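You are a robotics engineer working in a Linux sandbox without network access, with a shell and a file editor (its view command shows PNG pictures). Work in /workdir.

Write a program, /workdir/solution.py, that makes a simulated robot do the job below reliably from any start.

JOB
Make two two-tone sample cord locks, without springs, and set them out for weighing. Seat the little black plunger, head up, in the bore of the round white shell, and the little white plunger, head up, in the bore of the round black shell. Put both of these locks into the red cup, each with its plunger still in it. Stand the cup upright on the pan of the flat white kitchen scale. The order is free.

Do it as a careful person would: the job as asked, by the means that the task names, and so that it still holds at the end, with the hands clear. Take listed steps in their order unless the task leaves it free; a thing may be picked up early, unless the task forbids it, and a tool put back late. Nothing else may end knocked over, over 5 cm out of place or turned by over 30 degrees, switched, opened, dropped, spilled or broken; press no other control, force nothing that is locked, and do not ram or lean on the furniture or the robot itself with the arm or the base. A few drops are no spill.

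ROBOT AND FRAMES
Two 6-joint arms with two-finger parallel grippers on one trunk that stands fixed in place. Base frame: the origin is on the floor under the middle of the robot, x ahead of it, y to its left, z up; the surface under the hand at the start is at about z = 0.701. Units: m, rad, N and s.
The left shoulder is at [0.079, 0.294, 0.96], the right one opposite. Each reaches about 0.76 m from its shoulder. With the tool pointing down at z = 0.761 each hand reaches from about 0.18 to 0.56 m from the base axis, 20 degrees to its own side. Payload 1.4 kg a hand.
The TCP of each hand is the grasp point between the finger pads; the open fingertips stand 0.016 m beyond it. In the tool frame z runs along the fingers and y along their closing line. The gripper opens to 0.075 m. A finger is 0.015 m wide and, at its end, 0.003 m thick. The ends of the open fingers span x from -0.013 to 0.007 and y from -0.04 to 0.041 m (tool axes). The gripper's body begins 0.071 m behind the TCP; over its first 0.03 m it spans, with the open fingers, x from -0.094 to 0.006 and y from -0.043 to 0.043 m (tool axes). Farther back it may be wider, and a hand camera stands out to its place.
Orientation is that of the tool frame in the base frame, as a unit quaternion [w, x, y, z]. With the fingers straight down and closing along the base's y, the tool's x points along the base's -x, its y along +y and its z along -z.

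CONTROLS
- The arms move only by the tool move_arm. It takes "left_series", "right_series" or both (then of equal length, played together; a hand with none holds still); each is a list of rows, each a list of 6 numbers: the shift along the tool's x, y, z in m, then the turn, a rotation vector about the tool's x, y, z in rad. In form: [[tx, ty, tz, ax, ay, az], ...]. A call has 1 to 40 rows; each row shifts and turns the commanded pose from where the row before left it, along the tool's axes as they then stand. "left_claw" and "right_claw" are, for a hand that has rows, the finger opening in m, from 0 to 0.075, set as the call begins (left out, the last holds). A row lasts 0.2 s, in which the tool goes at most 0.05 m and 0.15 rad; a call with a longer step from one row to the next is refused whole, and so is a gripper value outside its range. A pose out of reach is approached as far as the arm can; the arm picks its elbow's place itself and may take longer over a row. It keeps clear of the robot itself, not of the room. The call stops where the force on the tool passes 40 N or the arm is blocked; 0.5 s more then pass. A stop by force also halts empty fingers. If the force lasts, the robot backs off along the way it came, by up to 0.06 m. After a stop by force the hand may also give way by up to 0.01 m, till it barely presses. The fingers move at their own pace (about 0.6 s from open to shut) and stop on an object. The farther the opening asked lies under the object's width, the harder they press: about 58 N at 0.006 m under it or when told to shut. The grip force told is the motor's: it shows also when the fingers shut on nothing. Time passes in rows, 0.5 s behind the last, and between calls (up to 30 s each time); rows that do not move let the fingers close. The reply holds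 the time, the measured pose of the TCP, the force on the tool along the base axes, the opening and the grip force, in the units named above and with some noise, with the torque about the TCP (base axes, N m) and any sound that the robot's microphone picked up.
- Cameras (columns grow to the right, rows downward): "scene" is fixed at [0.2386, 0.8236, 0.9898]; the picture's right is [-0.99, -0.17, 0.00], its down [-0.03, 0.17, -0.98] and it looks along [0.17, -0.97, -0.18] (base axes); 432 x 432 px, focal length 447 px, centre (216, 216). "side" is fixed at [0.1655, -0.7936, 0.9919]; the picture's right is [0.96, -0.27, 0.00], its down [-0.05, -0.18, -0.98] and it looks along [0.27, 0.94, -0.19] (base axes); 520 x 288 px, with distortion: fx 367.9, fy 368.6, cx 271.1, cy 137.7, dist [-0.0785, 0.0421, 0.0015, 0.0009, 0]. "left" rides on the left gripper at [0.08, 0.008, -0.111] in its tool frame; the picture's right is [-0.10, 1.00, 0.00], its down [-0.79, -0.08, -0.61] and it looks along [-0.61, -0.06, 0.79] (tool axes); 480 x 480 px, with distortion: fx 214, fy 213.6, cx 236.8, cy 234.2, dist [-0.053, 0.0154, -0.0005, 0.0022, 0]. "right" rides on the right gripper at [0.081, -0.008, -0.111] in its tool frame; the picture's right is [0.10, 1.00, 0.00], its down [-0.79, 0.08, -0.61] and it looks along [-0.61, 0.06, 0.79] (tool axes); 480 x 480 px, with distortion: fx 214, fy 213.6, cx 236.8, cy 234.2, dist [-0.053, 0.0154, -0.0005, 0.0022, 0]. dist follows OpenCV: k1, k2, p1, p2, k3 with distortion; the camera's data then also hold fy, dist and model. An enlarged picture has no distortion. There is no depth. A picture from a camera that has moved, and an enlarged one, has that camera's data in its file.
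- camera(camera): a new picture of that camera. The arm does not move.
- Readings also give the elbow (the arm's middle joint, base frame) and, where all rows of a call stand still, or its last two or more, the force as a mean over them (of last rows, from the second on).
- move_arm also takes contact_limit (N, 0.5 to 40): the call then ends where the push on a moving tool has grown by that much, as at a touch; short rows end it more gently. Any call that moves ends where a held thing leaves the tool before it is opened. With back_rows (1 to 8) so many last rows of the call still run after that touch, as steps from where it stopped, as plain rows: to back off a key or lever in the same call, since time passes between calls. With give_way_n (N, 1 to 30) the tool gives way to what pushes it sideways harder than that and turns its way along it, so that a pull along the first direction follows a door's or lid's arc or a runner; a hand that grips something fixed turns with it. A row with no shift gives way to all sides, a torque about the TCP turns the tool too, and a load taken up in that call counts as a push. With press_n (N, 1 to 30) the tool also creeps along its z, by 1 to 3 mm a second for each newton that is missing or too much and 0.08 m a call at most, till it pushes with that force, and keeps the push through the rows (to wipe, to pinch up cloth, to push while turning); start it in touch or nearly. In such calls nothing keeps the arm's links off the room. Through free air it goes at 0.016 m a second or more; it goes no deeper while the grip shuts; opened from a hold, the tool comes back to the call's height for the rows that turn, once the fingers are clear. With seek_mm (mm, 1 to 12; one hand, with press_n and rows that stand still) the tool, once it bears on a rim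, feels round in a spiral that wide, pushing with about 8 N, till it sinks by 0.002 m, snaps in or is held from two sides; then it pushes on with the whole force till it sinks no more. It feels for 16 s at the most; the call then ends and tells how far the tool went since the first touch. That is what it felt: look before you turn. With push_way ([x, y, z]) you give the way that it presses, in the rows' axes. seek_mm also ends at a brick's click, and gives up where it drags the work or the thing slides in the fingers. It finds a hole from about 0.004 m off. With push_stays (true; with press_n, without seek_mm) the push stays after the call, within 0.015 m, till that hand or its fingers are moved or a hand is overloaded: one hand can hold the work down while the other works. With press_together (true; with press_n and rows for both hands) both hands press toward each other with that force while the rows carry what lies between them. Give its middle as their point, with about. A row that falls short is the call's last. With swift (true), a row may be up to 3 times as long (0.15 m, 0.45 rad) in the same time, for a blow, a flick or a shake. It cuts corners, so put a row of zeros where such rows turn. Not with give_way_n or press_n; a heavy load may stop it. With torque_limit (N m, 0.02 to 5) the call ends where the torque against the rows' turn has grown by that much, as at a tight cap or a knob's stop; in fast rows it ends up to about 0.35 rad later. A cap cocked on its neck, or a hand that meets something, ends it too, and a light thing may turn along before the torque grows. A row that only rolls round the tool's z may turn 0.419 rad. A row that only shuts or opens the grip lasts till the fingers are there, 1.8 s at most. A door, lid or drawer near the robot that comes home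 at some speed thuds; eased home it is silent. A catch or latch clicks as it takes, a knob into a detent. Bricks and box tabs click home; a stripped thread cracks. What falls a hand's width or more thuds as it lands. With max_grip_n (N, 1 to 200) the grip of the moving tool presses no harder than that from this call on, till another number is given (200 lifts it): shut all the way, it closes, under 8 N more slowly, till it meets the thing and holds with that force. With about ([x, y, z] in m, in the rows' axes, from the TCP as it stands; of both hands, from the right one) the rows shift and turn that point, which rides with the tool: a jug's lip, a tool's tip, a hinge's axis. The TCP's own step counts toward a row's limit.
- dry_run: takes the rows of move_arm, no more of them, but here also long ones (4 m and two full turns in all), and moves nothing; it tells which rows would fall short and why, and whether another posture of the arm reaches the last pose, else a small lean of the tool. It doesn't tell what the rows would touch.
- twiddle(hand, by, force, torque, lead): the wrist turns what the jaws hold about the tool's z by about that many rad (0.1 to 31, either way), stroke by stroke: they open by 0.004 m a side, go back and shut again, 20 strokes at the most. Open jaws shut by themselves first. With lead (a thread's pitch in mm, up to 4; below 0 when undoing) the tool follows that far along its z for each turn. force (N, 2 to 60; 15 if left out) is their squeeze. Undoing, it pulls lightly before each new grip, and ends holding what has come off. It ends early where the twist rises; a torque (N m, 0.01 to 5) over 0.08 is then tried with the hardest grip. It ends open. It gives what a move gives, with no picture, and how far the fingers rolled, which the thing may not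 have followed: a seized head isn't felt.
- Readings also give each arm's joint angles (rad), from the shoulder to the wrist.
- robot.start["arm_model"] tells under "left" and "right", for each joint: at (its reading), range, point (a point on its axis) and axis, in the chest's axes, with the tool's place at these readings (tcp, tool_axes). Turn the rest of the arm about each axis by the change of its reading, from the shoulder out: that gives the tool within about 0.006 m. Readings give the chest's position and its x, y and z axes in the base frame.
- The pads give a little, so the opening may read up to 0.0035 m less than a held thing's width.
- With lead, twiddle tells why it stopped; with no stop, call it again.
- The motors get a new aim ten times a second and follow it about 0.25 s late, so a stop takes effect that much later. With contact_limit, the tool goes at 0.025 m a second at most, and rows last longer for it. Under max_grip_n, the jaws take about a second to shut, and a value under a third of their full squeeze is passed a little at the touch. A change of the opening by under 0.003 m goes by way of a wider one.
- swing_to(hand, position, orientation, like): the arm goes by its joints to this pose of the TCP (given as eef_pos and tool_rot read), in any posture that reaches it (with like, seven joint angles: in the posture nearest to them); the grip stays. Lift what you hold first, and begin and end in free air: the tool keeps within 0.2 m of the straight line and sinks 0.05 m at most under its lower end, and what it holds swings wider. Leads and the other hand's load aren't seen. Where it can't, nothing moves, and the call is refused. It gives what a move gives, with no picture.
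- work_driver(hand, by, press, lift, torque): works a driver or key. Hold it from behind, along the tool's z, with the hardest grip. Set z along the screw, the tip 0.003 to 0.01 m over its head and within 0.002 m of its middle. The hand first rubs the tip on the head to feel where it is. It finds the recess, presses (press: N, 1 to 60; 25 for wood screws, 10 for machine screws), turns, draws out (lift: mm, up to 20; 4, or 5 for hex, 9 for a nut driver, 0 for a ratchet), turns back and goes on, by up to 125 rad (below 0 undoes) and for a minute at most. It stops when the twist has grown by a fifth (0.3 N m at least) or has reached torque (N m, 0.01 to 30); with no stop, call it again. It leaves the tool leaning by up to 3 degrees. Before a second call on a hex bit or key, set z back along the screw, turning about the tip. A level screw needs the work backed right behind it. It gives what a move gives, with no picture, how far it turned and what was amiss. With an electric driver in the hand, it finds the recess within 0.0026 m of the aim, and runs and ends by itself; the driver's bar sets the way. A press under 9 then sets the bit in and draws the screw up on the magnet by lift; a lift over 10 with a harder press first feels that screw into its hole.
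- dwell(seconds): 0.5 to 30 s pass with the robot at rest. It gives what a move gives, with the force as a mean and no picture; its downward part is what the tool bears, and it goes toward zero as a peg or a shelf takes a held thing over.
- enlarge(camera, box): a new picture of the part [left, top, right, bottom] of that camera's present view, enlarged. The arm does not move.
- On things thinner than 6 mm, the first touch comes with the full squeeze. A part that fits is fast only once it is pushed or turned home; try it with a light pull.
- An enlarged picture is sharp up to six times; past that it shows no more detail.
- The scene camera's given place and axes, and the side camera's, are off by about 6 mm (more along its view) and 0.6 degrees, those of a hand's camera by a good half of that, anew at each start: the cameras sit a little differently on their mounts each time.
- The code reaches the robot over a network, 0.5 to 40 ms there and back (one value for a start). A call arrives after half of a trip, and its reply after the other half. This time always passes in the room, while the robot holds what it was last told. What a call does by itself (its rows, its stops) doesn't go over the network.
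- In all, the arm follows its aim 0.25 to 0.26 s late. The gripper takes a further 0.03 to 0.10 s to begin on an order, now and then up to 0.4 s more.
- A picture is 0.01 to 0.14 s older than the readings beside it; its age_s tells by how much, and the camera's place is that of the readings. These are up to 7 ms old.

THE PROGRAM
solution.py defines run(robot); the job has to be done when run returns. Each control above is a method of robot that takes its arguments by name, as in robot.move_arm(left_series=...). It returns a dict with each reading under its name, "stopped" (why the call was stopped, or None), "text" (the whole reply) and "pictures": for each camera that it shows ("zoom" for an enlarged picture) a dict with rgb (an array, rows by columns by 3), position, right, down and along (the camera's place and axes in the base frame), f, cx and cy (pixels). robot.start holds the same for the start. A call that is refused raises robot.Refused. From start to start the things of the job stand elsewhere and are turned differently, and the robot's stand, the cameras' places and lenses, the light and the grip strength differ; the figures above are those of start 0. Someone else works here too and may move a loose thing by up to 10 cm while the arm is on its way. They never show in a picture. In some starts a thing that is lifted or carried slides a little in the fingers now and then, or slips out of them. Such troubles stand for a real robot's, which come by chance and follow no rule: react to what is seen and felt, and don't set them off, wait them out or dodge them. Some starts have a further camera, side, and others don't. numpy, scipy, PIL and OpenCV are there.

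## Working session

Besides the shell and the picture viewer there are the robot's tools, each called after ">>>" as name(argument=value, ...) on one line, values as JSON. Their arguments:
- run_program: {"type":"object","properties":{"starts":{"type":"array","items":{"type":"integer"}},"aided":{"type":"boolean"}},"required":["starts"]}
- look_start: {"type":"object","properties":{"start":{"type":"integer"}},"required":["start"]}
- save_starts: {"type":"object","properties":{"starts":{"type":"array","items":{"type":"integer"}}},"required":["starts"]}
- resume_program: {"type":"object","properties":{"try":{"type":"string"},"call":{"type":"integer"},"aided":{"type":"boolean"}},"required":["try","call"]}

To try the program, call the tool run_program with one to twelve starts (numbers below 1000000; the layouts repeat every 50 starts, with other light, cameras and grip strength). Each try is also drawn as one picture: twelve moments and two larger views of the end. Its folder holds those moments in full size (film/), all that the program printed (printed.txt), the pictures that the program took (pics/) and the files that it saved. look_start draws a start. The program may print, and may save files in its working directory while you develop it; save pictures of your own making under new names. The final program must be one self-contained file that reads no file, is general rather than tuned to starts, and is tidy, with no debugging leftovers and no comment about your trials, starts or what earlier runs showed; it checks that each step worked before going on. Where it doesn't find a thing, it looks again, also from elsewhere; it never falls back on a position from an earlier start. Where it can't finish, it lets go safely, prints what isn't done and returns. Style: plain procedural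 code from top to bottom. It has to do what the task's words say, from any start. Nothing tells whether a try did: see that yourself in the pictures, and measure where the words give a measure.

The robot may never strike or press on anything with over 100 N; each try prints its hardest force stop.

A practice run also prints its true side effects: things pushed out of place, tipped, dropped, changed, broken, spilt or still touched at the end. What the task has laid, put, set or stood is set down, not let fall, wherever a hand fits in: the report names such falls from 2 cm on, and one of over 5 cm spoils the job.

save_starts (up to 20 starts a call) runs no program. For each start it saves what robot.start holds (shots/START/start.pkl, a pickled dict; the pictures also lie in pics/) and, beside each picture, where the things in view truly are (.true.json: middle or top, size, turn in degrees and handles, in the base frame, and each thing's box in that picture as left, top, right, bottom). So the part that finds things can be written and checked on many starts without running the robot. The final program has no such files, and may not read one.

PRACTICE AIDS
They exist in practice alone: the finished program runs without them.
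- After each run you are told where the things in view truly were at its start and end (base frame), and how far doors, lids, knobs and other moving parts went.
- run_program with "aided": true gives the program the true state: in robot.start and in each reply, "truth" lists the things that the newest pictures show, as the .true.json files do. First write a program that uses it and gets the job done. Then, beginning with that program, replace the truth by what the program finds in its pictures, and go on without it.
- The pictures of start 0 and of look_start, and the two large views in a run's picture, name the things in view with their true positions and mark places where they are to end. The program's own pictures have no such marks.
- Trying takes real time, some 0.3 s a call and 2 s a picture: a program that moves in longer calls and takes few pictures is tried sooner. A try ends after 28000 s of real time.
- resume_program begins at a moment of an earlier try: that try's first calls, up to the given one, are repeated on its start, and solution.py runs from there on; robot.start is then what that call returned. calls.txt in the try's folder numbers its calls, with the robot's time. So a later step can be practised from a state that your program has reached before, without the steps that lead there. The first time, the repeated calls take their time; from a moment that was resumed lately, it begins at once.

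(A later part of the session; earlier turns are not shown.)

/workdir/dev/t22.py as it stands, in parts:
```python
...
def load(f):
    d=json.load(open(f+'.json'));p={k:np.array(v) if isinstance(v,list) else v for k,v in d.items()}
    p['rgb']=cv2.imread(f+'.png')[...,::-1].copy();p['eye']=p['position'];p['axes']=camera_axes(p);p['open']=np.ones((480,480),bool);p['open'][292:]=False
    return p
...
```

>>> run_program(starts=[814,821,822,823,824,825,826,827,828,829,830,831])

```text
start 814: the program ran to its end; ended at 422 s after 303 calls; force stops 0; side effects: none; picture: runs/077_start814/film.png
truly, at the start (base frame, m): cord lock plunger middle [0.392, -0.095, 0.709], turned 44.0 degrees; shell bore top [0.328, 0.167, 0.702], turned -57.0 degrees; cord lock plunger middle [0.341, -0.051, 0.709], turned -107.0 degrees; shell bore top [0.255, 0.074, 0.702], turned -133.0 degrees; cord lock shell middle [0.255, 0.074, 0.709], turned -133.0 degrees; red cup for rejects middle [0.46, 0.14, 0.734], turned -90.0 degrees; cord lock shell middle [0.328, 0.167, 0.709], turned -57.0 degrees; kitchen scale pan top [0.658, 0.11, 0.719], turned -90.0 degrees; captive push button middle [0.459, 0.3, 0.724], slid to -0.0 (shut 0.0, open 0.003); cord lock middle [0.458, 0.279, 0.718], turned 20.0 degrees; cord lock middle [0.473, 0.259, 0.718], turned -3.0 degrees; cord lock middle [0.459, 0.3, 0.717], turned -157.0 degrees; cord lock middle [0.491, 0.259, 0.718], turned -14.0 degrees; cord lock middle [0.463, 0.326, 0.718], turned 151.0 degrees; cord lock middle [0.489, 0.298, 0.718], turned 122.0 degrees; cord lock middle [0.482, 0.324, 0.718], turned 180.0 degrees
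truly, at the end (base frame, m): cord lock plunger middle [0.632, 0.115, 0.733], turned -52.0 degrees; shell bore top [0.632, 0.115, 0.724], turned -52.0 degrees; cord lock plunger middle [0.657, 0.118, 0.733], turned -39.0 degrees; shell bore top [0.657, 0.118, 0.724], turned -40.0 degrees; cord lock shell middle [0.657, 0.118, 0.731], turned -40.0 degrees; red cup for rejects middle [0.64, 0.117, 0.752], turned -82.0 degrees; cord lock shell middle [0.632, 0.115, 0.731], turned -52.0 degrees; kitchen scale pan top [0.658, 0.11, 0.719], turned -90.0 degrees; captive push button middle [0.459, 0.3, 0.724], slid to -0.0 (shut 0.0, open 0.003); cord lock middle [0.463, 0.326, 0.718], turned 151.0 degrees; cord lock middle [0.477, 0.348, 0.718], turned -66.0 degrees; cord lock middle [0.459, 0.3, 0.717], turned -157.0 degrees; cord lock middle [0.458, 0.279, 0.718], turned 20.0 degrees; cord lock middle [0.482, 0.324, 0.718], turned 180.0 degrees; cord lock middle [0.489, 0.298, 0.718], turned 122.0 degrees; cord lock middle [0.5, 0.333, 0.717], turned 16.0 degrees
truly, parts that move: captive push button slides from 0 (shut) to 3 (open) mm: -0 at the start, -0 to -0 on the way, -0 at the end; kitchen scale tare button slides from 0 (shut) to 2 (open) mm: -0 at the start, -0 to -0 on the way, -0 at the end

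start 821: the program ran to its end; ended at 424 s after 286 calls; force stops 0; side effects: none; picture: runs/077_start821/film.png
truly, at the start (base frame, m): cord lock plunger middle [0.344, -0.194, 0.709], turned -152.0 degrees; shell bore top [0.391, 0.194, 0.702], turned 92.0 degrees; cord lock plunger middle [0.276, -0.091, 0.709], turned 149.0 degrees; shell bore top [0.372, -0.021, 0.702], turned 96.0 degrees; cord lock shell middle [0.372, -0.021, 0.709], turned 96.0 degrees; red cup for rejects middle [0.5, 0.099, 0.734], turned -91.0 degrees; cord lock shell middle [0.391, 0.194, 0.709], turned 92.0 degrees; kitchen scale pan top [0.708, 0.06, 0.719], turned -90.0 degrees; captive push button middle [0.509, 0.25, 0.724], slid to -0.0 (shut 0.0, open 0.003); cord lock middle [0.508, 0.229, 0.718], turned 20.0 degrees; cord lock middle [0.509, 0.25, 0.717], turned -157.0 degrees; cord lock middle [0.523, 0.209, 0.718], turned -3.0 degrees; cord lock middle [0.513, 0.276, 0.718], turned 151.0 degrees; cord lock middle [0.541, 0.209, 0.718], turned -14.0 degrees; cord lock middle [0.539, 0.248, 0.718], turned 122.0 degrees; cord lock middle [0.532, 0.274, 0.718], turned 180.0 degrees
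truly, at the end (base frame, m): cord lock plunger middle [0.687, 0.072, 0.733], turned -89.0 degrees; shell bore top [0.687, 0.072, 0.724], turned 99.0 degrees; cord lock plunger middle [0.701, 0.047, 0.733], turned 115.0 degrees; shell bore top [0.701, 0.047, 0.724], turned 111.0 degrees; cord lock shell middle [0.701, 0.047, 0.731], turned 111.0 degrees; red cup for rejects middle [0.693, 0.065, 0.752], turned -120.0 degrees; cord lock shell middle [0.687, 0.072, 0.731], turned 99.0 degrees; kitchen scale pan top [0.708, 0.06, 0.719], turned -90.0 degrees; cord lock middle [0.513, 0.276, 0.718], turned 151.0 degrees; cord lock middle [0.527, 0.298, 0.718], turned -66.0 degrees; captive push button middle [0.509, 0.25, 0.724], slid to -0.0 (shut 0.0, open 0.003); cord lock middle [0.509, 0.25, 0.717], turned -157.0 degrees; cord lock middle [0.532, 0.274, 0.718], turned 180.0 degrees; cord lock middle [0.508, 0.229, 0.718], turned 20.0 degrees; captive push button middle [0.55, 0.283, 0.724], slid to -0.0 (shut 0.0, open 0.003); cord lock middle [0.561, 0.306, 0.718], turned -26.0 degrees
truly, parts that move: captive push button slides from 0 (shut) to 3 (open) mm: -0 at the start, -0 to -0 on the way, -0 at the end; kitchen scale tare button slides from 0 (shut) to 2 (open) mm: -0 at the start, -0 to -0 on the way, -0 at the end

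start 822: the program ran to its end; ended at 407 s after 278 calls; force stops 0; side effects: none; picture: runs/077_start822/film.png
truly, at the start (base frame, m): cord lock plunger middle [0.262, -0.199, 0.709], turned 111.0 degrees; shell bore top [0.191, 0.052, 0.702], turned 39.0 degrees; cord lock plunger middle [0.23, -0.115, 0.709], turned 74.0 degrees; shell bore top [0.239, -0.045, 0.702], turned -111.0 degrees; cord lock shell middle [0.239, -0.045, 0.709], turned -111.0 degrees; red cup for rejects middle [0.414, 0.091, 0.734], turned -5.0 degrees; cord lock shell middle [0.191, 0.052, 0.709], turned 39.0 degrees; kitchen scale pan top [0.608, 0.06, 0.719], turned -90.0 degrees; plastic box middle [0.491, -0.2, 0.74], turned -57.0 degrees; cord lock middle [0.408, 0.229, 0.718], turned 20.0 degrees; cord lock middle [0.423, 0.209, 0.718], turned -3.0 degrees; captive push button middle [0.409, 0.25, 0.724], slid to -0.0 (shut 0.0, open 0.003); captive push button middle [0.422, 0.217, 0.716], slid to -0.0 (shut 0.0, open 0.003); cord lock middle [0.441, 0.209, 0.718], turned -14.0 degrees; cord lock middle [0.409, 0.25, 0.717], turned -157.0 degrees; cord lock middle [0.439, 0.248, 0.718], turned 122.0 degrees
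truly, at the end (base frame, m): cord lock plunger middle [0.603, 0.055, 0.733], turned -132.0 degrees; shell bore top [0.603, 0.055, 0.724], turned 45.0 degrees; cord lock plunger middle [0.606, 0.074, 0.733], turned 58.0 degrees; shell bore top [0.606, 0.074, 0.724], turned -122.0 degrees; cord lock shell middle [0.606, 0.074, 0.731], turned -122.0 degrees; red cup for rejects middle [0.605, 0.061, 0.752], turned 4.0 degrees; cord lock shell middle [0.603, 0.055, 0.731], turned 45.0 degrees; kitchen scale pan top [0.608, 0.06, 0.719], turned -90.0 degrees; cord lock middle [0.427, 0.298, 0.718], turned -66.0 degrees; cord lock middle [0.413, 0.276, 0.718], turned 151.0 degrees; captive push button middle [0.409, 0.25, 0.724], slid to -0.0 (shut 0.0, open 0.003); captive push button middle [0.45, 0.283, 0.724], slid to -0.0 (shut 0.0, open 0.003); cord lock middle [0.432, 0.274, 0.718], turned 180.0 degrees; cord lock middle [0.461, 0.306, 0.718], turned -26.0 degrees; cord lock middle [0.409, 0.25, 0.717], turned -157.0 degrees; captive push button middle [0.459, 0.299, 0.716], slid to -0.0 (shut 0.0, open 0.003)
truly, parts that move: captive push button slides from 0 (shut) to 3 (open) mm: -0 at the start, -0 to -0 on the way, -0 at the end; kitchen scale tare button slides from 0 (shut) to 2 (open) mm: -0 at the start, -0 to -0 on the way, -0 at the end

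start 823: the program ran to its end; ended at 440 s after 356 calls; force stops 0; side effects: none; picture: runs/077_start823/film.png
truly, at the start (base frame, m): cord lock plunger middle [0.301, 0.016, 0.709], turned -27.0 degrees; shell bore top [0.372, 0.162, 0.702], turned 2.0 degrees; cord lock plunger middle [0.306, -0.096, 0.709], turned 97.0 degrees; shell bore top [0.223, 0.06, 0.702], turned 132.0 degrees; cord lock shell middle [0.223, 0.06, 0.709], turned 132.0 degrees; red cup for rejects middle [0.471, 0.149, 0.734], turned -7.0 degrees; cord lock shell middle [0.372, 0.162, 0.709], turned 2.0 degrees; kitchen scale pan top [0.658, 0.11, 0.719], turned -90.0 degrees; captive push button middle [0.459, 0.3, 0.724], slid to -0.0 (shut 0.0, open 0.003); cord lock middle [0.458, 0.279, 0.718], turned 20.0 degrees; cord lock middle [0.473, 0.259, 0.718], turned -3.0 degrees; cord lock middle [0.459, 0.3, 0.717], turned -157.0 degrees; cord lock middle [0.491, 0.259, 0.718], turned -14.0 degrees; cord lock middle [0.463, 0.326, 0.718], turned 151.0 degrees; cord lock middle [0.489, 0.298, 0.718], turned 122.0 degrees; cord lock middle [0.482, 0.324, 0.718], turned 180.0 degrees
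truly, at the end (base frame, m): cord lock plunger middle [0.634, 0.12, 0.733], turned 104.0 degrees; shell bore top [0.634, 0.12, 0.724], turned 107.0 degrees; cord lock plunger middle [0.661, 0.122, 0.733], turned -133.0 degrees; shell bore top [0.661, 0.122, 0.724], turned -140.0 degrees; cord lock shell middle [0.661, 0.122, 0.731], turned -140.0 degrees; red cup for rejects middle [0.643, 0.118, 0.752], turned -1.0 degrees; cord lock shell middle [0.634, 0.12, 0.731], turned 107.0 degrees; kitchen scale pan top [0.658, 0.11, 0.719], turned -90.0 degrees; captive push button middle [0.459, 0.3, 0.724], slid to -0.0 (shut 0.0, open 0.003); cord lock middle [0.463, 0.326, 0.718], turned 151.0 degrees; cord lock middle [0.477, 0.348, 0.718], turned -66.0 degrees; cord lock middle [0.459, 0.3, 0.717], turned -157.0 degrees; cord lock middle [0.458, 0.279, 0.718], turned 20.0 degrees; cord lock middle [0.482, 0.324, 0.718], turned 180.0 degrees; captive push button middle [0.5, 0.333, 0.724], slid to -0.0 (shut 0.0, open 0.003); cord lock middle [0.5, 0.333, 0.717], turned 16.0 degrees
truly, parts that move: captive push button slides from 0 (shut) to 3 (open) mm: -0 at the start, -0 to -0 on the way, -0 at the end; kitchen scale tare button slides from 0 (shut) to 2 (open) mm: -0 at the start, -0 to -0 on the way, -0 at the end

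start 824: the program ran to its end; ended at 341 s after 242 calls; force stops 0; side effects: none; picture: runs/077_start824/film.png
truly, at the start (base frame, m): cord lock plunger middle [0.302, 0.169, 0.709], turned 87.0 degrees; shell bore top [0.27, 0.128, 0.702], turned -56.0 degrees; cord lock plunger middle [0.318, -0.071, 0.709], turned -176.0 degrees; shell bore top [0.316, 0.262, 0.702], turned 167.0 degrees; cord lock shell middle [0.316, 0.262, 0.709], turned 167.0 degrees; red cup for rejects middle [0.46, 0.19, 0.734], turned -90.0 degrees; cord lock shell middle [0.27, 0.128, 0.709], turned -56.0 degrees; kitchen scale pan top [0.658, 0.16, 0.719], turned -90.0 degrees; captive push button middle [0.459, 0.35, 0.724], slid to -0.0 (shut 0.0, open 0.003); cord lock middle [0.458, 0.329, 0.718], turned 20.0 degrees; cord lock middle [0.459, 0.35, 0.717], turned -157.0 degrees; cord lock middle [0.463, 0.376, 0.718], turned 151.0 degrees; cord lock middle [0.477, 0.398, 0.718], turned -66.0 degrees; cord lock middle [0.473, 0.309, 0.718], turned -3.0 degrees; cord lock middle [0.482, 0.374, 0.718], turned 180.0 degrees; cord lock middle [0.489, 0.348, 0.718], turned 122.0 degrees
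truly, at the end (base frame, m): cord lock plunger middle [0.642, 0.162, 0.733], turned -5.0 degrees; shell bore top [0.642, 0.162, 0.724], turned -8.0 degrees; cord lock plunger middle [0.666, 0.156, 0.733], turned -148.0 degrees; shell bore top [0.666, 0.156, 0.724], turned -146.0 degrees; cord lock shell middle [0.666, 0.156, 0.731], turned -146.0 degrees; red cup for rejects middle [0.65, 0.162, 0.752], turned -98.0 degrees; cord lock shell middle [0.642, 0.162, 0.731], turned -8.0 degrees; kitchen scale pan top [0.658, 0.16, 0.719], turned -90.0 degrees; captive push button middle [0.459, 0.35, 0.724], slid to -0.0 (shut 0.0, open 0.003); cord lock middle [0.463, 0.376, 0.718], turned 151.0 degrees; cord lock middle [0.459, 0.35, 0.717], turned -157.0 degrees; cord lock middle [0.458, 0.329, 0.718], turned 20.0 degrees; cord lock middle [0.477, 0.398, 0.718], turned -66.0 degrees; cord lock middle [0.482, 0.374, 0.718], turned 180.0 degrees; captive push button middle [0.5, 0.383, 0.724], slid to -0.0 (shut 0.0, open 0.003); cord lock middle [0.473, 0.309, 0.718], turned -3.0 degrees
truly, parts that move: captive push button slides from 0 (shut) to 3 (open) mm: -0 at the start, -0 to -0 on the way, -0 at the end; kitchen scale tare button slides from 0 (shut) to 2 (open) mm: -0 at the start, -0 to -0 on the way, -0 at the end

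start 825: the program ran to its end; ended at 394 s after 274 calls; force stops 0; side effects: none; picture: runs/077_start825/film.png
truly, at the start (base frame, m): cord lock plunger middle [0.355, -0.168, 0.709], turned -6.0 degrees; shell bore top [0.311, 0.237, 0.702], turned 77.0 degrees; cord lock plunger middle [0.35, -0.088, 0.709], turned -53.0 degrees; shell bore top [0.254, -0.099, 0.702], turned -58.0 degrees; cord lock shell middle [0.254, -0.099, 0.709], turned -58.0 degrees; red cup for rejects middle [0.466, 0.092, 0.734], turned 12.0 degrees; cord lock shell middle [0.311, 0.237, 0.709], turned 77.0 degrees; kitchen scale pan top [0.658, 0.06, 0.719], turned -90.0 degrees; captive push button middle [0.459, 0.251, 0.724], slid to -0.0 (shut 0.0, open 0.003); cord lock middle [0.458, 0.229, 0.718], turned 20.0 degrees; cord lock middle [0.459, 0.251, 0.717], turned -157.0 degrees; cord lock middle [0.473, 0.209, 0.718], turned -3.0 degrees; cord lock middle [0.463, 0.276, 0.718], turned 151.0 degrees; cord lock middle [0.482, 0.274, 0.718], turned 180.0 degrees; captive push button middle [0.493, 0.253, 0.722], slid to -0.0 (shut 0.0, open 0.003); cord lock middle [0.489, 0.248, 0.718], turned 122.0 degrees
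truly, at the end (base frame, m): cord lock plunger middle [0.63, 0.066, 0.733], turned -39.0 degrees; shell bore top [0.63, 0.066, 0.724], turned 142.0 degrees; cord lock plunger middle [0.657, 0.072, 0.733], turned 56.0 degrees; shell bore top [0.657, 0.072, 0.724], turned 41.0 degrees; cord lock shell middle [0.657, 0.072, 0.731], turned 41.0 degrees; red cup for rejects middle [0.638, 0.068, 0.752], turned 30.0 degrees; cord lock shell middle [0.63, 0.066, 0.731], turned 142.0 degrees; kitchen scale pan top [0.658, 0.06, 0.719], turned -90.0 degrees; cord lock middle [0.477, 0.298, 0.718], turned -66.0 degrees; cord lock middle [0.463, 0.276, 0.718], turned 151.0 degrees; captive push button middle [0.459, 0.251, 0.724], slid to -0.0 (shut 0.0, open 0.003); cord lock middle [0.459, 0.251, 0.717], turned -157.0 degrees; cord lock middle [0.482, 0.274, 0.718], turned 180.0 degrees; captive push button middle [0.5, 0.283, 0.724], slid to -0.0 (shut 0.0, open 0.003); cord lock middle [0.511, 0.306, 0.718], turned -26.0 degrees; cord lock middle [0.458, 0.229, 0.718], turned 20.0 degrees
truly, parts that move: captive push button slides from 0 (shut) to 3 (open) mm: -0 at the start, -0 to -0 on the way, -0 at the end; kitchen scale tare button slides from 0 (shut) to 2 (open) mm: -0 at the start, -0 to -0 on the way, -0 at the end

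start 826: the program ran to its end; ended at 419 s after 294 calls; force stops 0; side effects: none; picture: runs/077_start826/film.png
truly, at the start (base frame, m): cord lock plunger middle [0.286, -0.059, 0.709], turned -67.0 degrees; shell bore top [0.373, 0.236, 0.702], turned 152.0 degrees; cord lock plunger middle [0.322, 0.04, 0.709], turned 25.0 degrees; shell bore top [0.322, 0.003, 0.702], turned 9.0 degrees; cord lock shell middle [0.322, 0.003, 0.709], turned 9.0 degrees; red cup for rejects middle [0.46, 0.14, 0.734], turned -90.0 degrees; cord lock shell middle [0.373, 0.236, 0.709], turned 152.0 degrees; kitchen scale pan top [0.658, 0.11, 0.719], turned -90.0 degrees; cord lock middle [0.458, 0.279, 0.718], turned 20.0 degrees; captive push button middle [0.459, 0.3, 0.724], slid to -0.0 (shut 0.0, open 0.003); cord lock middle [0.473, 0.259, 0.718], turned -3.0 degrees; plastic box middle [0.541, -0.15, 0.74], turned -57.0 degrees; cord lock middle [0.491, 0.259, 0.718], turned -14.0 degrees; cord lock middle [0.463, 0.326, 0.718], turned 151.0 degrees; cord lock middle [0.489, 0.298, 0.718], turned 122.0 degrees; kitchen scale tare button middle [0.554, 0.055, 0.72], slid to -0.0 (shut 0.0, open 0.002)
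truly, at the end (base frame, m): cord lock plunger middle [0.647, 0.101, 0.733], turned 16.0 degrees; shell bore top [0.647, 0.101, 0.724], turned -166.0 degrees; cord lock plunger middle [0.654, 0.123, 0.733], turned 168.0 degrees; shell bore top [0.654, 0.123, 0.724], turned 167.0 degrees; cord lock shell middle [0.654, 0.123, 0.731], turned 167.0 degrees; red cup for rejects middle [0.648, 0.109, 0.752], turned -80.0 degrees; cord lock shell middle [0.647, 0.101, 0.731], turned -166.0 degrees; kitchen scale pan top [0.658, 0.11, 0.719], turned -90.0 degrees; cord lock middle [0.463, 0.326, 0.718], turned 151.0 degrees; cord lock middle [0.477, 0.348, 0.718], turned -66.0 degrees; cord lock middle [0.458, 0.279, 0.718], turned 20.0 degrees; cord lock middle [0.482, 0.324, 0.718], turned 180.0 degrees; cord lock middle [0.511, 0.356, 0.718], turned -26.0 degrees; cord lock middle [0.473, 0.259, 0.718], turned -3.0 degrees; steel bowl middle [0.511, 0.302, 0.732], turned -90.0 degrees; cord lock middle [0.491, 0.259, 0.718], turned -14.0 degrees
truly, parts that move: captive push button slides from 0 (shut) to 3 (open) mm: -0 at the start, -0 to -0 on the way, -0 at the end; kitchen scale tare button slides from 0 (shut) to 2 (open) mm: -0 at the start, -0 to -0 on the way, -0 at the end

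start 827: the program ran to its end; ended at 548 s after 353 calls; force stops 0; side effects: none; picture: runs/077_start827/film.png
truly, at the start (base frame, m): cord lock plunger middle [0.521, 0.161, 0.709], turned -60.0 degrees; shell bore top [0.59, 0.117, 0.702], turned 47.0 degrees; cord lock plunger middle [0.471, 0.176, 0.709], turned -91.0 degrees; shell bore top [0.567, 0.031, 0.702], turned 177.0 degrees; cord lock shell middle [0.567, 0.031, 0.709], turned 177.0 degrees; red cup for rejects middle [0.64, -0.06, 0.734], turned 180.0 degrees; cord lock shell middle [0.59, 0.117, 0.709], turned 47.0 degrees; kitchen scale pan top [0.61, -0.258, 0.719], turned 180.0 degrees; plastic box middle [0.35, -0.141, 0.74], turned -147.0 degrees; bowl of soapy water middle [0.138, -0.225, 0.725], turned 180.0 degrees; kitchen scale tare button middle [0.555, -0.154, 0.72], slid to -0.0 (shut 0.0, open 0.002); parts scoop middle [0.04, -0.33, 0.715], turned -100.0 degrees
truly, at the end (base frame, m): cord lock plunger middle [0.597, -0.247, 0.733], turned 139.0 degrees; shell bore top [0.597, -0.247, 0.724], turned -46.0 degrees; cord lock plunger middle [0.606, -0.262, 0.734], turned 156.0 degrees; shell bore top [0.611, -0.267, 0.728], turned 156.0 degrees; cord lock shell middle [0.608, -0.263, 0.732], turned 156.0 degrees; red cup for rejects middle [0.601, -0.256, 0.752], turned 120.0 degrees; cord lock shell middle [0.597, -0.247, 0.731], turned -46.0 degrees; kitchen scale pan top [0.61, -0.258, 0.719], turned 180.0 degrees; captive push button middle [0.285, -0.457, 0.712], slid to -0.0 (shut 0.0, open 0.003); cord lock middle [0.283, -0.464, 0.713], turned -145.0 degrees; cord lock middle [0.311, -0.467, 0.713], turned 55.0 degrees; cord lock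 middle [0.246, -0.468, 0.713], turned 128.0 degrees; captive push button middle [0.245, -0.476, 0.712], slid to -0.0 (shut 0.0, open 0.003); yellow tray for finished locks middle [0.26, -0.49, 0.717], turned 178.0 degrees; captive push button middle [0.278, -0.502, 0.712], slid to -0.0 (shut 0.0, open 0.003); captive push button middle [0.201, -0.455, 0.712], slid to -0.0 (shut 0.0, open 0.003)
truly, parts that move: kitchen scale tare button slides from 0 (shut) to 2 (open) mm: -0 at the start, -0 to -0 on the way, -0 at the end; captive push button slides from 0 (shut) to 3 (open) mm: -0 at the start, -0 to -0 on the way, -0 at the end

start 828: the program ran to its end; ended at 561 s after 405 calls; force stops 0; side effects: none; picture: runs/077_start828/film.png
truly, at the start (base frame, m): cord lock plunger middle [0.393, -0.076, 0.709], turned -178.0 degrees; shell bore top [0.261, 0.009, 0.702], turned -101.0 degrees; cord lock plunger middle [0.211, -0.165, 0.709], turned -44.0 degrees; shell bore top [0.324, 0.172, 0.702], turned -32.0 degrees; cord lock shell middle [0.324, 0.172, 0.709], turned -32.0 degrees; red cup for rejects middle [0.46, 0.09, 0.734], turned -90.0 degrees; cord lock shell middle [0.261, 0.009, 0.709], turned -101.0 degrees; kitchen scale pan top [0.658, 0.06, 0.719], turned -90.0 degrees; captive push button middle [0.459, 0.25, 0.724], slid to -0.0 (shut 0.0, open 0.003); cord lock middle [0.458, 0.229, 0.718], turned 20.0 degrees; cord lock middle [0.459, 0.25, 0.717], turned -157.0 degrees; cord lock middle [0.463, 0.276, 0.718], turned 151.0 degrees; captive push button middle [0.46, 0.283, 0.717], slid to -0.0 (shut 0.0, open 0.003); cord lock middle [0.473, 0.209, 0.718], turned -3.0 degrees; cord lock middle [0.482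, 0.274, 0.718], turned 180.0 degrees; cord lock middle [0.477, 0.298, 0.718], turned -66.0 degrees
truly, at the end (base frame, m): cord lock plunger middle [0.631, 0.062, 0.733], turned 34.0 degrees; shell bore top [0.631, 0.062, 0.724], turned 30.0 degrees; cord lock plunger middle [0.639, 0.086, 0.733], turned -35.0 degrees; shell bore top [0.639, 0.086, 0.724], turned -37.0 degrees; cord lock shell middle [0.639, 0.086, 0.731], turned -37.0 degrees; red cup for rejects middle [0.636, 0.071, 0.752], turned -70.0 degrees; cord lock shell middle [0.631, 0.062, 0.731], turned 30.0 degrees; kitchen scale pan top [0.658, 0.06, 0.719], turned -90.0 degrees; captive push button middle [0.46, 0.283, 0.717], slid to -0.0 (shut 0.0, open 0.003); cord lock middle [0.477, 0.298, 0.718], turned -66.0 degrees; cord lock middle [0.463, 0.276, 0.718], turned 151.0 degrees; captive push button middle [0.483, 0.303, 0.716], slid to -0.0 (shut 0.0, open 0.003); captive push button middle [0.459, 0.25, 0.724], slid to -0.0 (shut 0.0, open 0.003); cord lock middle [0.459, 0.25, 0.717], turned -157.0 degrees; cord lock middle [0.482, 0.274, 0.718], turned 180.0 degrees; captive push button middle [0.5, 0.283, 0.724], slid to -0.0 (shut 0.0, open 0.003)
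truly, parts that move: captive push button slides from 0 (shut) to 3 (open) mm: -0 at the start, -0 to -0 on the way, -0 at the end; kitchen scale tare button slides from 0 (shut) to 2 (open) mm: -0 at the start, -0 to -0 on the way, -0 at the end

start 829: the program ran to its end; ended at 412 s after 322 calls; force stops 0; side effects: none; picture: runs/077_start829/film.png
truly, at the start (base frame, m): cord lock plunger middle [0.389, -0.015, 0.709], turned -52.0 degrees; shell bore top [0.368, 0.256, 0.702], turned 19.0 degrees; cord lock plunger middle [0.222, -0.048, 0.709], turned 100.0 degrees; shell bore top [0.331, 0.03, 0.702], turned -115.0 degrees; cord lock shell middle [0.331, 0.03, 0.709], turned -115.0 degrees; red cup for rejects middle [0.46, 0.14, 0.734], turned -90.0 degrees; cord lock shell middle [0.368, 0.256, 0.709], turned 19.0 degrees; kitchen scale pan top [0.658, 0.11, 0.719], turned -90.0 degrees; captive push button middle [0.459, 0.3, 0.724], slid to -0.0 (shut 0.0, open 0.003); cord lock middle [0.458, 0.279, 0.718], turned 20.0 degrees; cord lock middle [0.459, 0.3, 0.717], turned -157.0 degrees; cord lock middle [0.473, 0.259, 0.718], turned -3.0 degrees; captive push button middle [0.472, 0.267, 0.716], slid to -0.0 (shut 0.0, open 0.003); cord lock middle [0.463, 0.326, 0.718], turned 151.0 degrees; cord lock middle [0.491, 0.259, 0.718], turned -14.0 degrees; captive push button middle [0.493, 0.303, 0.722], slid to -0.0 (shut 0.0, open 0.003)
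truly, at the end (base frame, m): cord lock plunger middle [0.629, 0.121, 0.733], turned 10.0 degrees; shell bore top [0.629, 0.121, 0.724], turned 7.0 degrees; cord lock plunger middle [0.653, 0.118, 0.733], turned 98.0 degrees; shell bore top [0.653, 0.118, 0.724], turned -84.0 degrees; cord lock shell middle [0.653, 0.118, 0.731], turned -84.0 degrees; red cup for rejects middle [0.636, 0.122, 0.752], turned -80.0 degrees; cord lock shell middle [0.629, 0.121, 0.731], turned 7.0 degrees; kitchen scale pan top [0.658, 0.11, 0.719], turned -90.0 degrees; captive push button middle [0.459, 0.3, 0.724], slid to -0.0 (shut 0.0, open 0.003); cord lock middle [0.463, 0.326, 0.718], turned 151.0 degrees; cord lock middle [0.477, 0.348, 0.718], turned -66.0 degrees; cord lock middle [0.459, 0.3, 0.717], turned -157.0 degrees; cord lock middle [0.458, 0.279, 0.718], turned 20.0 degrees; cord lock middle [0.482, 0.324, 0.718], turned 180.0 degrees; captive push button middle [0.5, 0.333, 0.724], slid to -0.0 (shut 0.0, open 0.003); captive push button middle [0.493, 0.303, 0.722], slid to -0.0 (shut 0.0, open 0.003)
truly, parts that move: captive push button slides from 0 (shut) to 3 (open) mm: -0 at the start, -0 to -0 on the way, -0 at the end; kitchen scale tare button slides from 0 (shut) to 2 (open) mm: -0 at the start, -0 to -0 on the way, -0 at the end

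start 830: the program ran to its end; ended at 324 s after 237 calls; force stops 0; side effects: none; picture: runs/077_start830/film.png
truly, at the start (base frame, m): cord lock plunger middle [0.314, 0.057, 0.709], turned 60.0 degrees; shell bore top [0.33, 0.136, 0.702], turned -179.0 degrees; cord lock plunger middle [0.372, 0.044, 0.709], turned 57.0 degrees; shell bore top [0.394, 0.171, 0.702], turned 6.0 degrees; cord lock shell middle [0.394, 0.171, 0.709], turned 6.0 degrees; red cup for rejects middle [0.51, 0.14, 0.734], turned -90.0 degrees; cord lock shell middle [0.33, 0.136, 0.709], turned -179.0 degrees; kitchen scale pan top [0.708, 0.11, 0.719], turned -90.0 degrees; cord lock middle [0.508, 0.279, 0.718], turned 20.0 degrees; captive push button middle [0.509, 0.3, 0.724], slid to -0.0 (shut 0.0, open 0.003); cord lock middle [0.523, 0.259, 0.718], turned -3.0 degrees; cord lock middle [0.509, 0.3, 0.717], turned -157.0 degrees; cord lock middle [0.513, 0.326, 0.718], turned 151.0 degrees; cord lock middle [0.541, 0.259, 0.718], turned -14.0 degrees; cord lock middle [0.539, 0.298, 0.718], turned 122.0 degrees; cord lock middle [0.532, 0.324, 0.718], turned 180.0 degrees
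truly, at the end (base frame, m): cord lock plunger middle [0.684, 0.124, 0.733], turned 32.0 degrees; shell bore top [0.684, 0.124, 0.724], turned -151.0 degrees; cord lock plunger middle [0.71, 0.124, 0.733], turned 47.0 degrees; shell bore top [0.71, 0.124, 0.724], turned 47.0 degrees; cord lock shell middle [0.71, 0.124, 0.731], turned 47.0 degrees; red cup for rejects middle [0.693, 0.122, 0.752], turned -84.0 degrees; cord lock shell middle [0.684, 0.124, 0.731], turned -151.0 degrees; kitchen scale pan top [0.708, 0.11, 0.719], turned -90.0 degrees; captive push button middle [0.509, 0.3, 0.724], slid to -0.0 (shut 0.0, open 0.003); cord lock middle [0.509, 0.3, 0.717], turned -157.0 degrees; cord lock middle [0.508, 0.279, 0.718], turned 20.0 degrees; cord lock middle [0.539, 0.298, 0.718], turned 122.0 degrees; cord lock middle [0.523, 0.259, 0.718], turned -3.0 degrees; cord lock middle [0.555, 0.314, 0.718], turned 96.0 degrees; steel bowl middle [0.561, 0.302, 0.732], turned -90.0 degrees; cord lock middle [0.541, 0.259, 0.718], turned -14.0 degrees
truly, parts that move: captive push button slides from 0 (shut) to 3 (open) mm: -0 at the start, -0 to -0 on the way, -0 at the end; kitchen scale tare button slides from 0 (shut) to 2 (open) mm: -0 at the start, -0 to -0 on the way, -0 at the end

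start 831: the program ran to its end; ended at 1007 s after 629 calls; force stops 0; side effects: none; picture: runs/077_start831/film.png
truly, at the start (base frame, m): cord lock plunger middle [0.424, -0.047, 0.709], turned 123.0 degrees; shell bore top [0.626, 0.027, 0.702], turned 13.0 degrees; cord lock plunger middle [0.478, -0.024, 0.709], turned 24.0 degrees; shell bore top [0.633, 0.138, 0.702], turned 175.0 degrees; cord lock shell middle [0.633, 0.138, 0.709], turned 175.0 degrees; red cup for rejects middle [0.59, -0.11, 0.734], turned 180.0 degrees; cord lock shell middle [0.626, 0.027, 0.709], turned 13.0 degrees; kitchen scale pan top [0.56, -0.308, 0.719], turned 180.0 degrees; plastic box middle [0.3, -0.191, 0.74], turned -147.0 degrees; kitchen scale tare button middle [0.505, -0.204, 0.72], slid to -0.0 (shut 0.0, open 0.002); bowl of soapy water middle [0.088, -0.275, 0.725], turned 180.0 degrees; kitchen scale middle [0.56, -0.29, 0.71], turned 180.0 degrees
truly, at the end (base frame, m): cord lock plunger middle [0.581, -0.307, 0.733], turned 170.0 degrees; shell bore top [0.581, -0.307, 0.724], turned -10.0 degrees; shell bore top [0.575, -0.333, 0.724], turned -11.0 degrees; cord lock shell middle [0.575, -0.333, 0.731], turned -11.0 degrees; red cup for rejects middle [0.581, -0.313, 0.752], turned 80.0 degrees; cord lock shell middle [0.581, -0.307, 0.731], turned -10.0 degrees; kitchen scale pan top [0.56, -0.308, 0.719], turned 180.0 degrees; cord lock middle [0.261, -0.517, 0.713], turned 55.0 degrees; captive push button middle [0.235, -0.507, 0.712], slid to -0.0 (shut 0.0, open 0.003); cord lock middle [0.233, -0.514, 0.713], turned -145.0 degrees; cord lock middle [0.196, -0.518, 0.713], turned 128.0 degrees; captive push button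 middle [0.195, -0.526, 0.712], slid to -0.0 (shut 0.0, open 0.003); cord lock middle [0.262, -0.567, 0.713], turned 110.0 degrees; captive push button middle [0.228, -0.552, 0.712], slid to -0.0 (shut 0.0, open 0.003); plastic box middle [0.3, -0.191, 0.74], turned -147.0 degrees; yellow tray for finished locks middle [0.21, -0.54, 0.717], turned 178.0 degrees
truly, parts that move: kitchen scale tare button slides from 0 (shut) to 2 (open) mm: -0 at the start, -0 to -0 on the way, -0 at the end; captive push button slides from 0 (shut) to 3 (open) mm: -0 at the start, -0 to -0 on the way, -0 at the end
```

```bash
cd /workdir; for f in runs/077_*/printed.txt; do echo "$f: $(cat $f)"; done; ls runs/077_start831/film; ls runs/077_start831/pics | tail -8
```

```text
runs/077_start814/printed.txt: 
runs/077_start821/printed.txt: 
runs/077_start822/printed.txt: 
runs/077_start823/printed.txt: 
runs/077_start824/printed.txt: 
runs/077_start825/printed.txt: 
runs/077_start826/printed.txt: 
runs/077_start827/printed.txt: 
runs/077_start828/printed.txt: 
runs/077_start829/printed.txt: 
runs/077_start830/printed.txt: 
runs/077_start831/printed.txt: 
00_0s.png
01_25s.png
02_92s.png
03_131s.png
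04_164s.png
05_232s.png
06_300s.png
07_418s.png
08_538s.png
09_662s.png
10_927s.png
11_1007s.png
673_zoom.json
673_zoom.png
674_zoom.json
674_zoom.png
676_zoom.json
676_zoom.png
677_zoom.json
677_zoom.png
```

View /workdir/runs/077_start831/film.png

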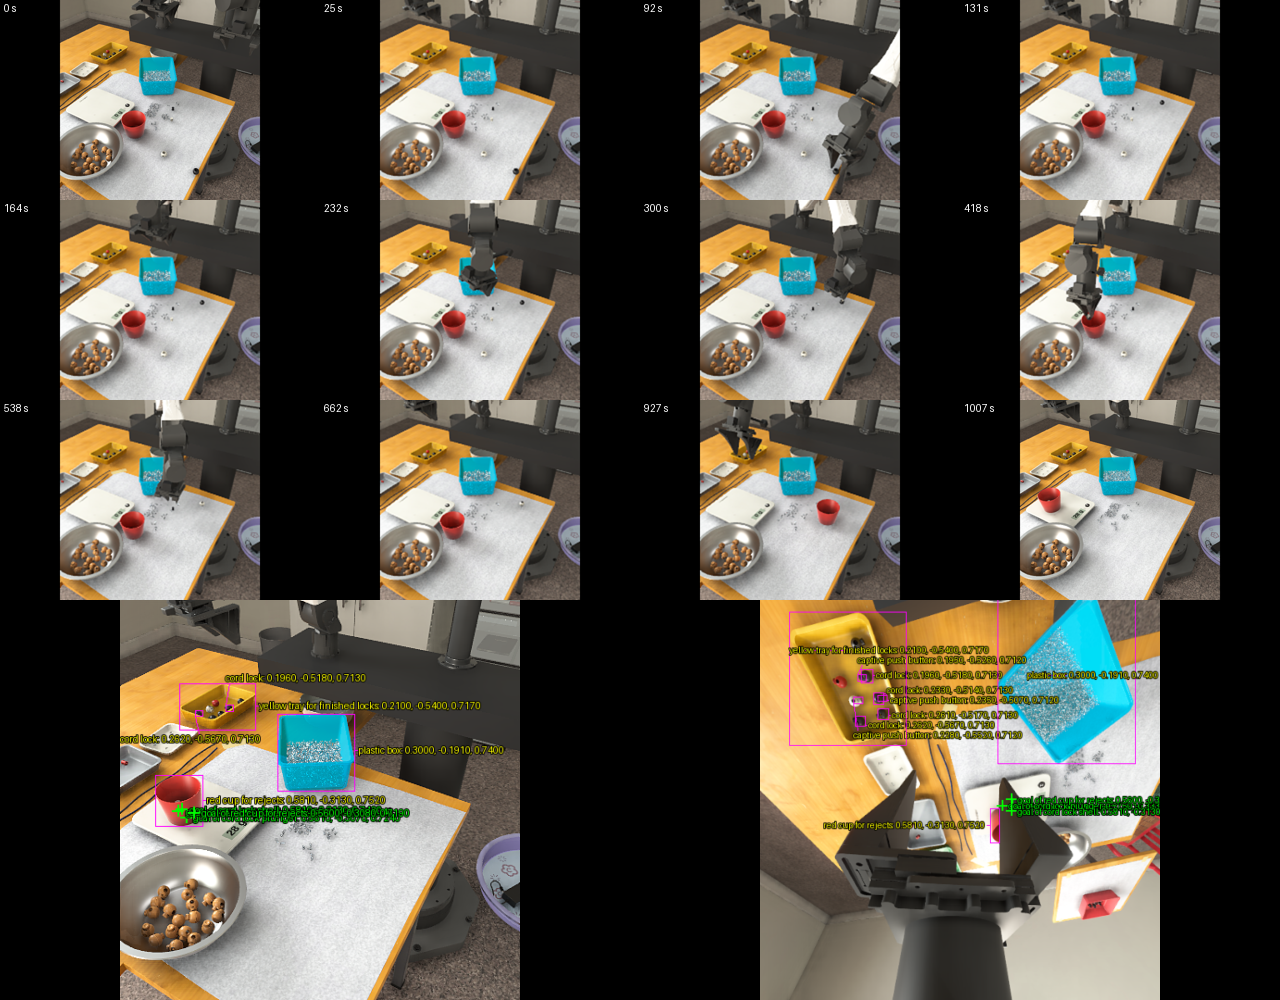

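```bash
cd /workdir; python3 - <<'E'
from PIL import Image, ImageDraw
import glob,os
fs=sorted(glob.glob('runs/077_start831/pics/*_zoom.png'))[-24:]
W=320
im=Image.new('RGB',(6*W,4*W))
for i,f in enumerate(fs):
    a=Image.open(f).convert('RGB').resize((W,W)); ImageDraw.Draw(a).text((4,4),os.path.basename(f),fill=(0,255,0))
    im.paste(a,((i%6)*W,(i//6)*W))
im.save('view/a.png')
E
```

```text
(no output)
```

View /workdir/view/a.png

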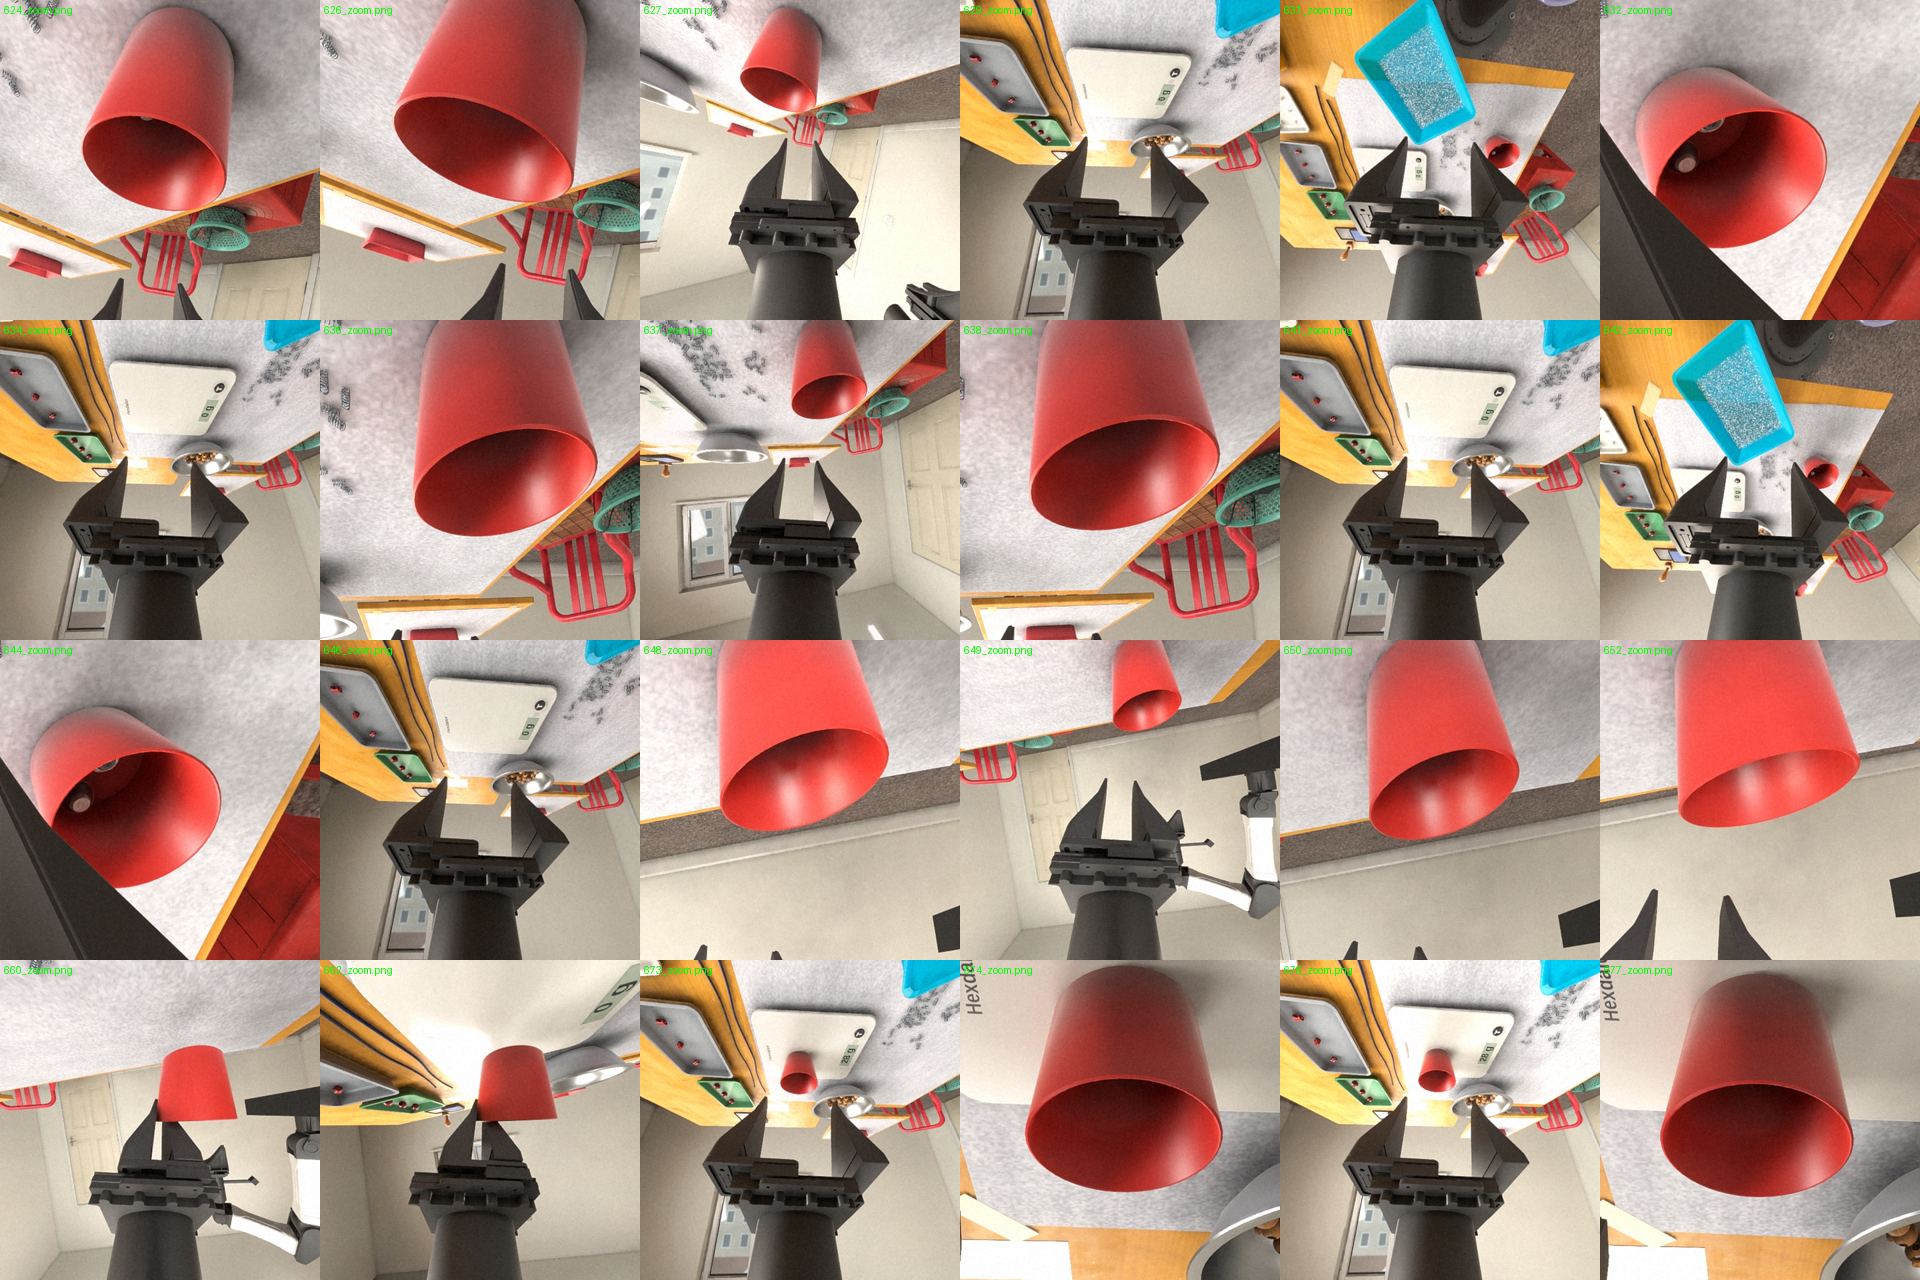

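```bash
cd /workdir; python3 - <<'E'
from PIL import Image, ImageDraw
import glob,os,json,numpy as np
fs=sorted(glob.glob('runs/077_start831/pics/*_zoom.png'))
# pictures with much red, looking steeply down
out=[]
for f in fs[-90:]:
    a=np.asarray(Image.open(f).convert('RGB')).astype(int); j=json.load(open(f[:-4]+'.json'))
    red=((a[...,0]>1.6*a[...,1])&(a[...,0]>1.6*a[...,2])).mean()
    if red>0.2 and j['along'][2]<-0.9: out.append(f)
print([os.path.basename(f) for f in out])
out=out[-4:]+['runs/077_start831/pics/644_zoom.png']
W=480
im=Image.new('RGB',(4*W,2*W))
for i,f in enumerate(out):
    a=Image.open(f).convert('RGB').resize((W,W)).point(lambda v:int(255*(v/255)**0.6)); ImageDraw.Draw(a).text((4,4),os.path.basename(f),fill=(0,255,0))
    im.paste(a,((i%4)*W,(i//4)*W))
for k,s in enumerate((831,827,830)):
    f=sorted(glob.glob(f'runs/077_start{s}/pics/*_zoom.png'))[-2]
    a=Image.open(f).convert('RGB'); w=a.size[0]; a=a.crop((w*0.25,w*0.1,w*0.75,w*0.6)).resize((W,W),Image.LANCZOS); ImageDraw.Draw(a).text((4,4),str(s),fill=(0,0,255))
    im.paste(a,((k+1)*W,W))
im.save('view/a.png')
E
```

```text
[]
```

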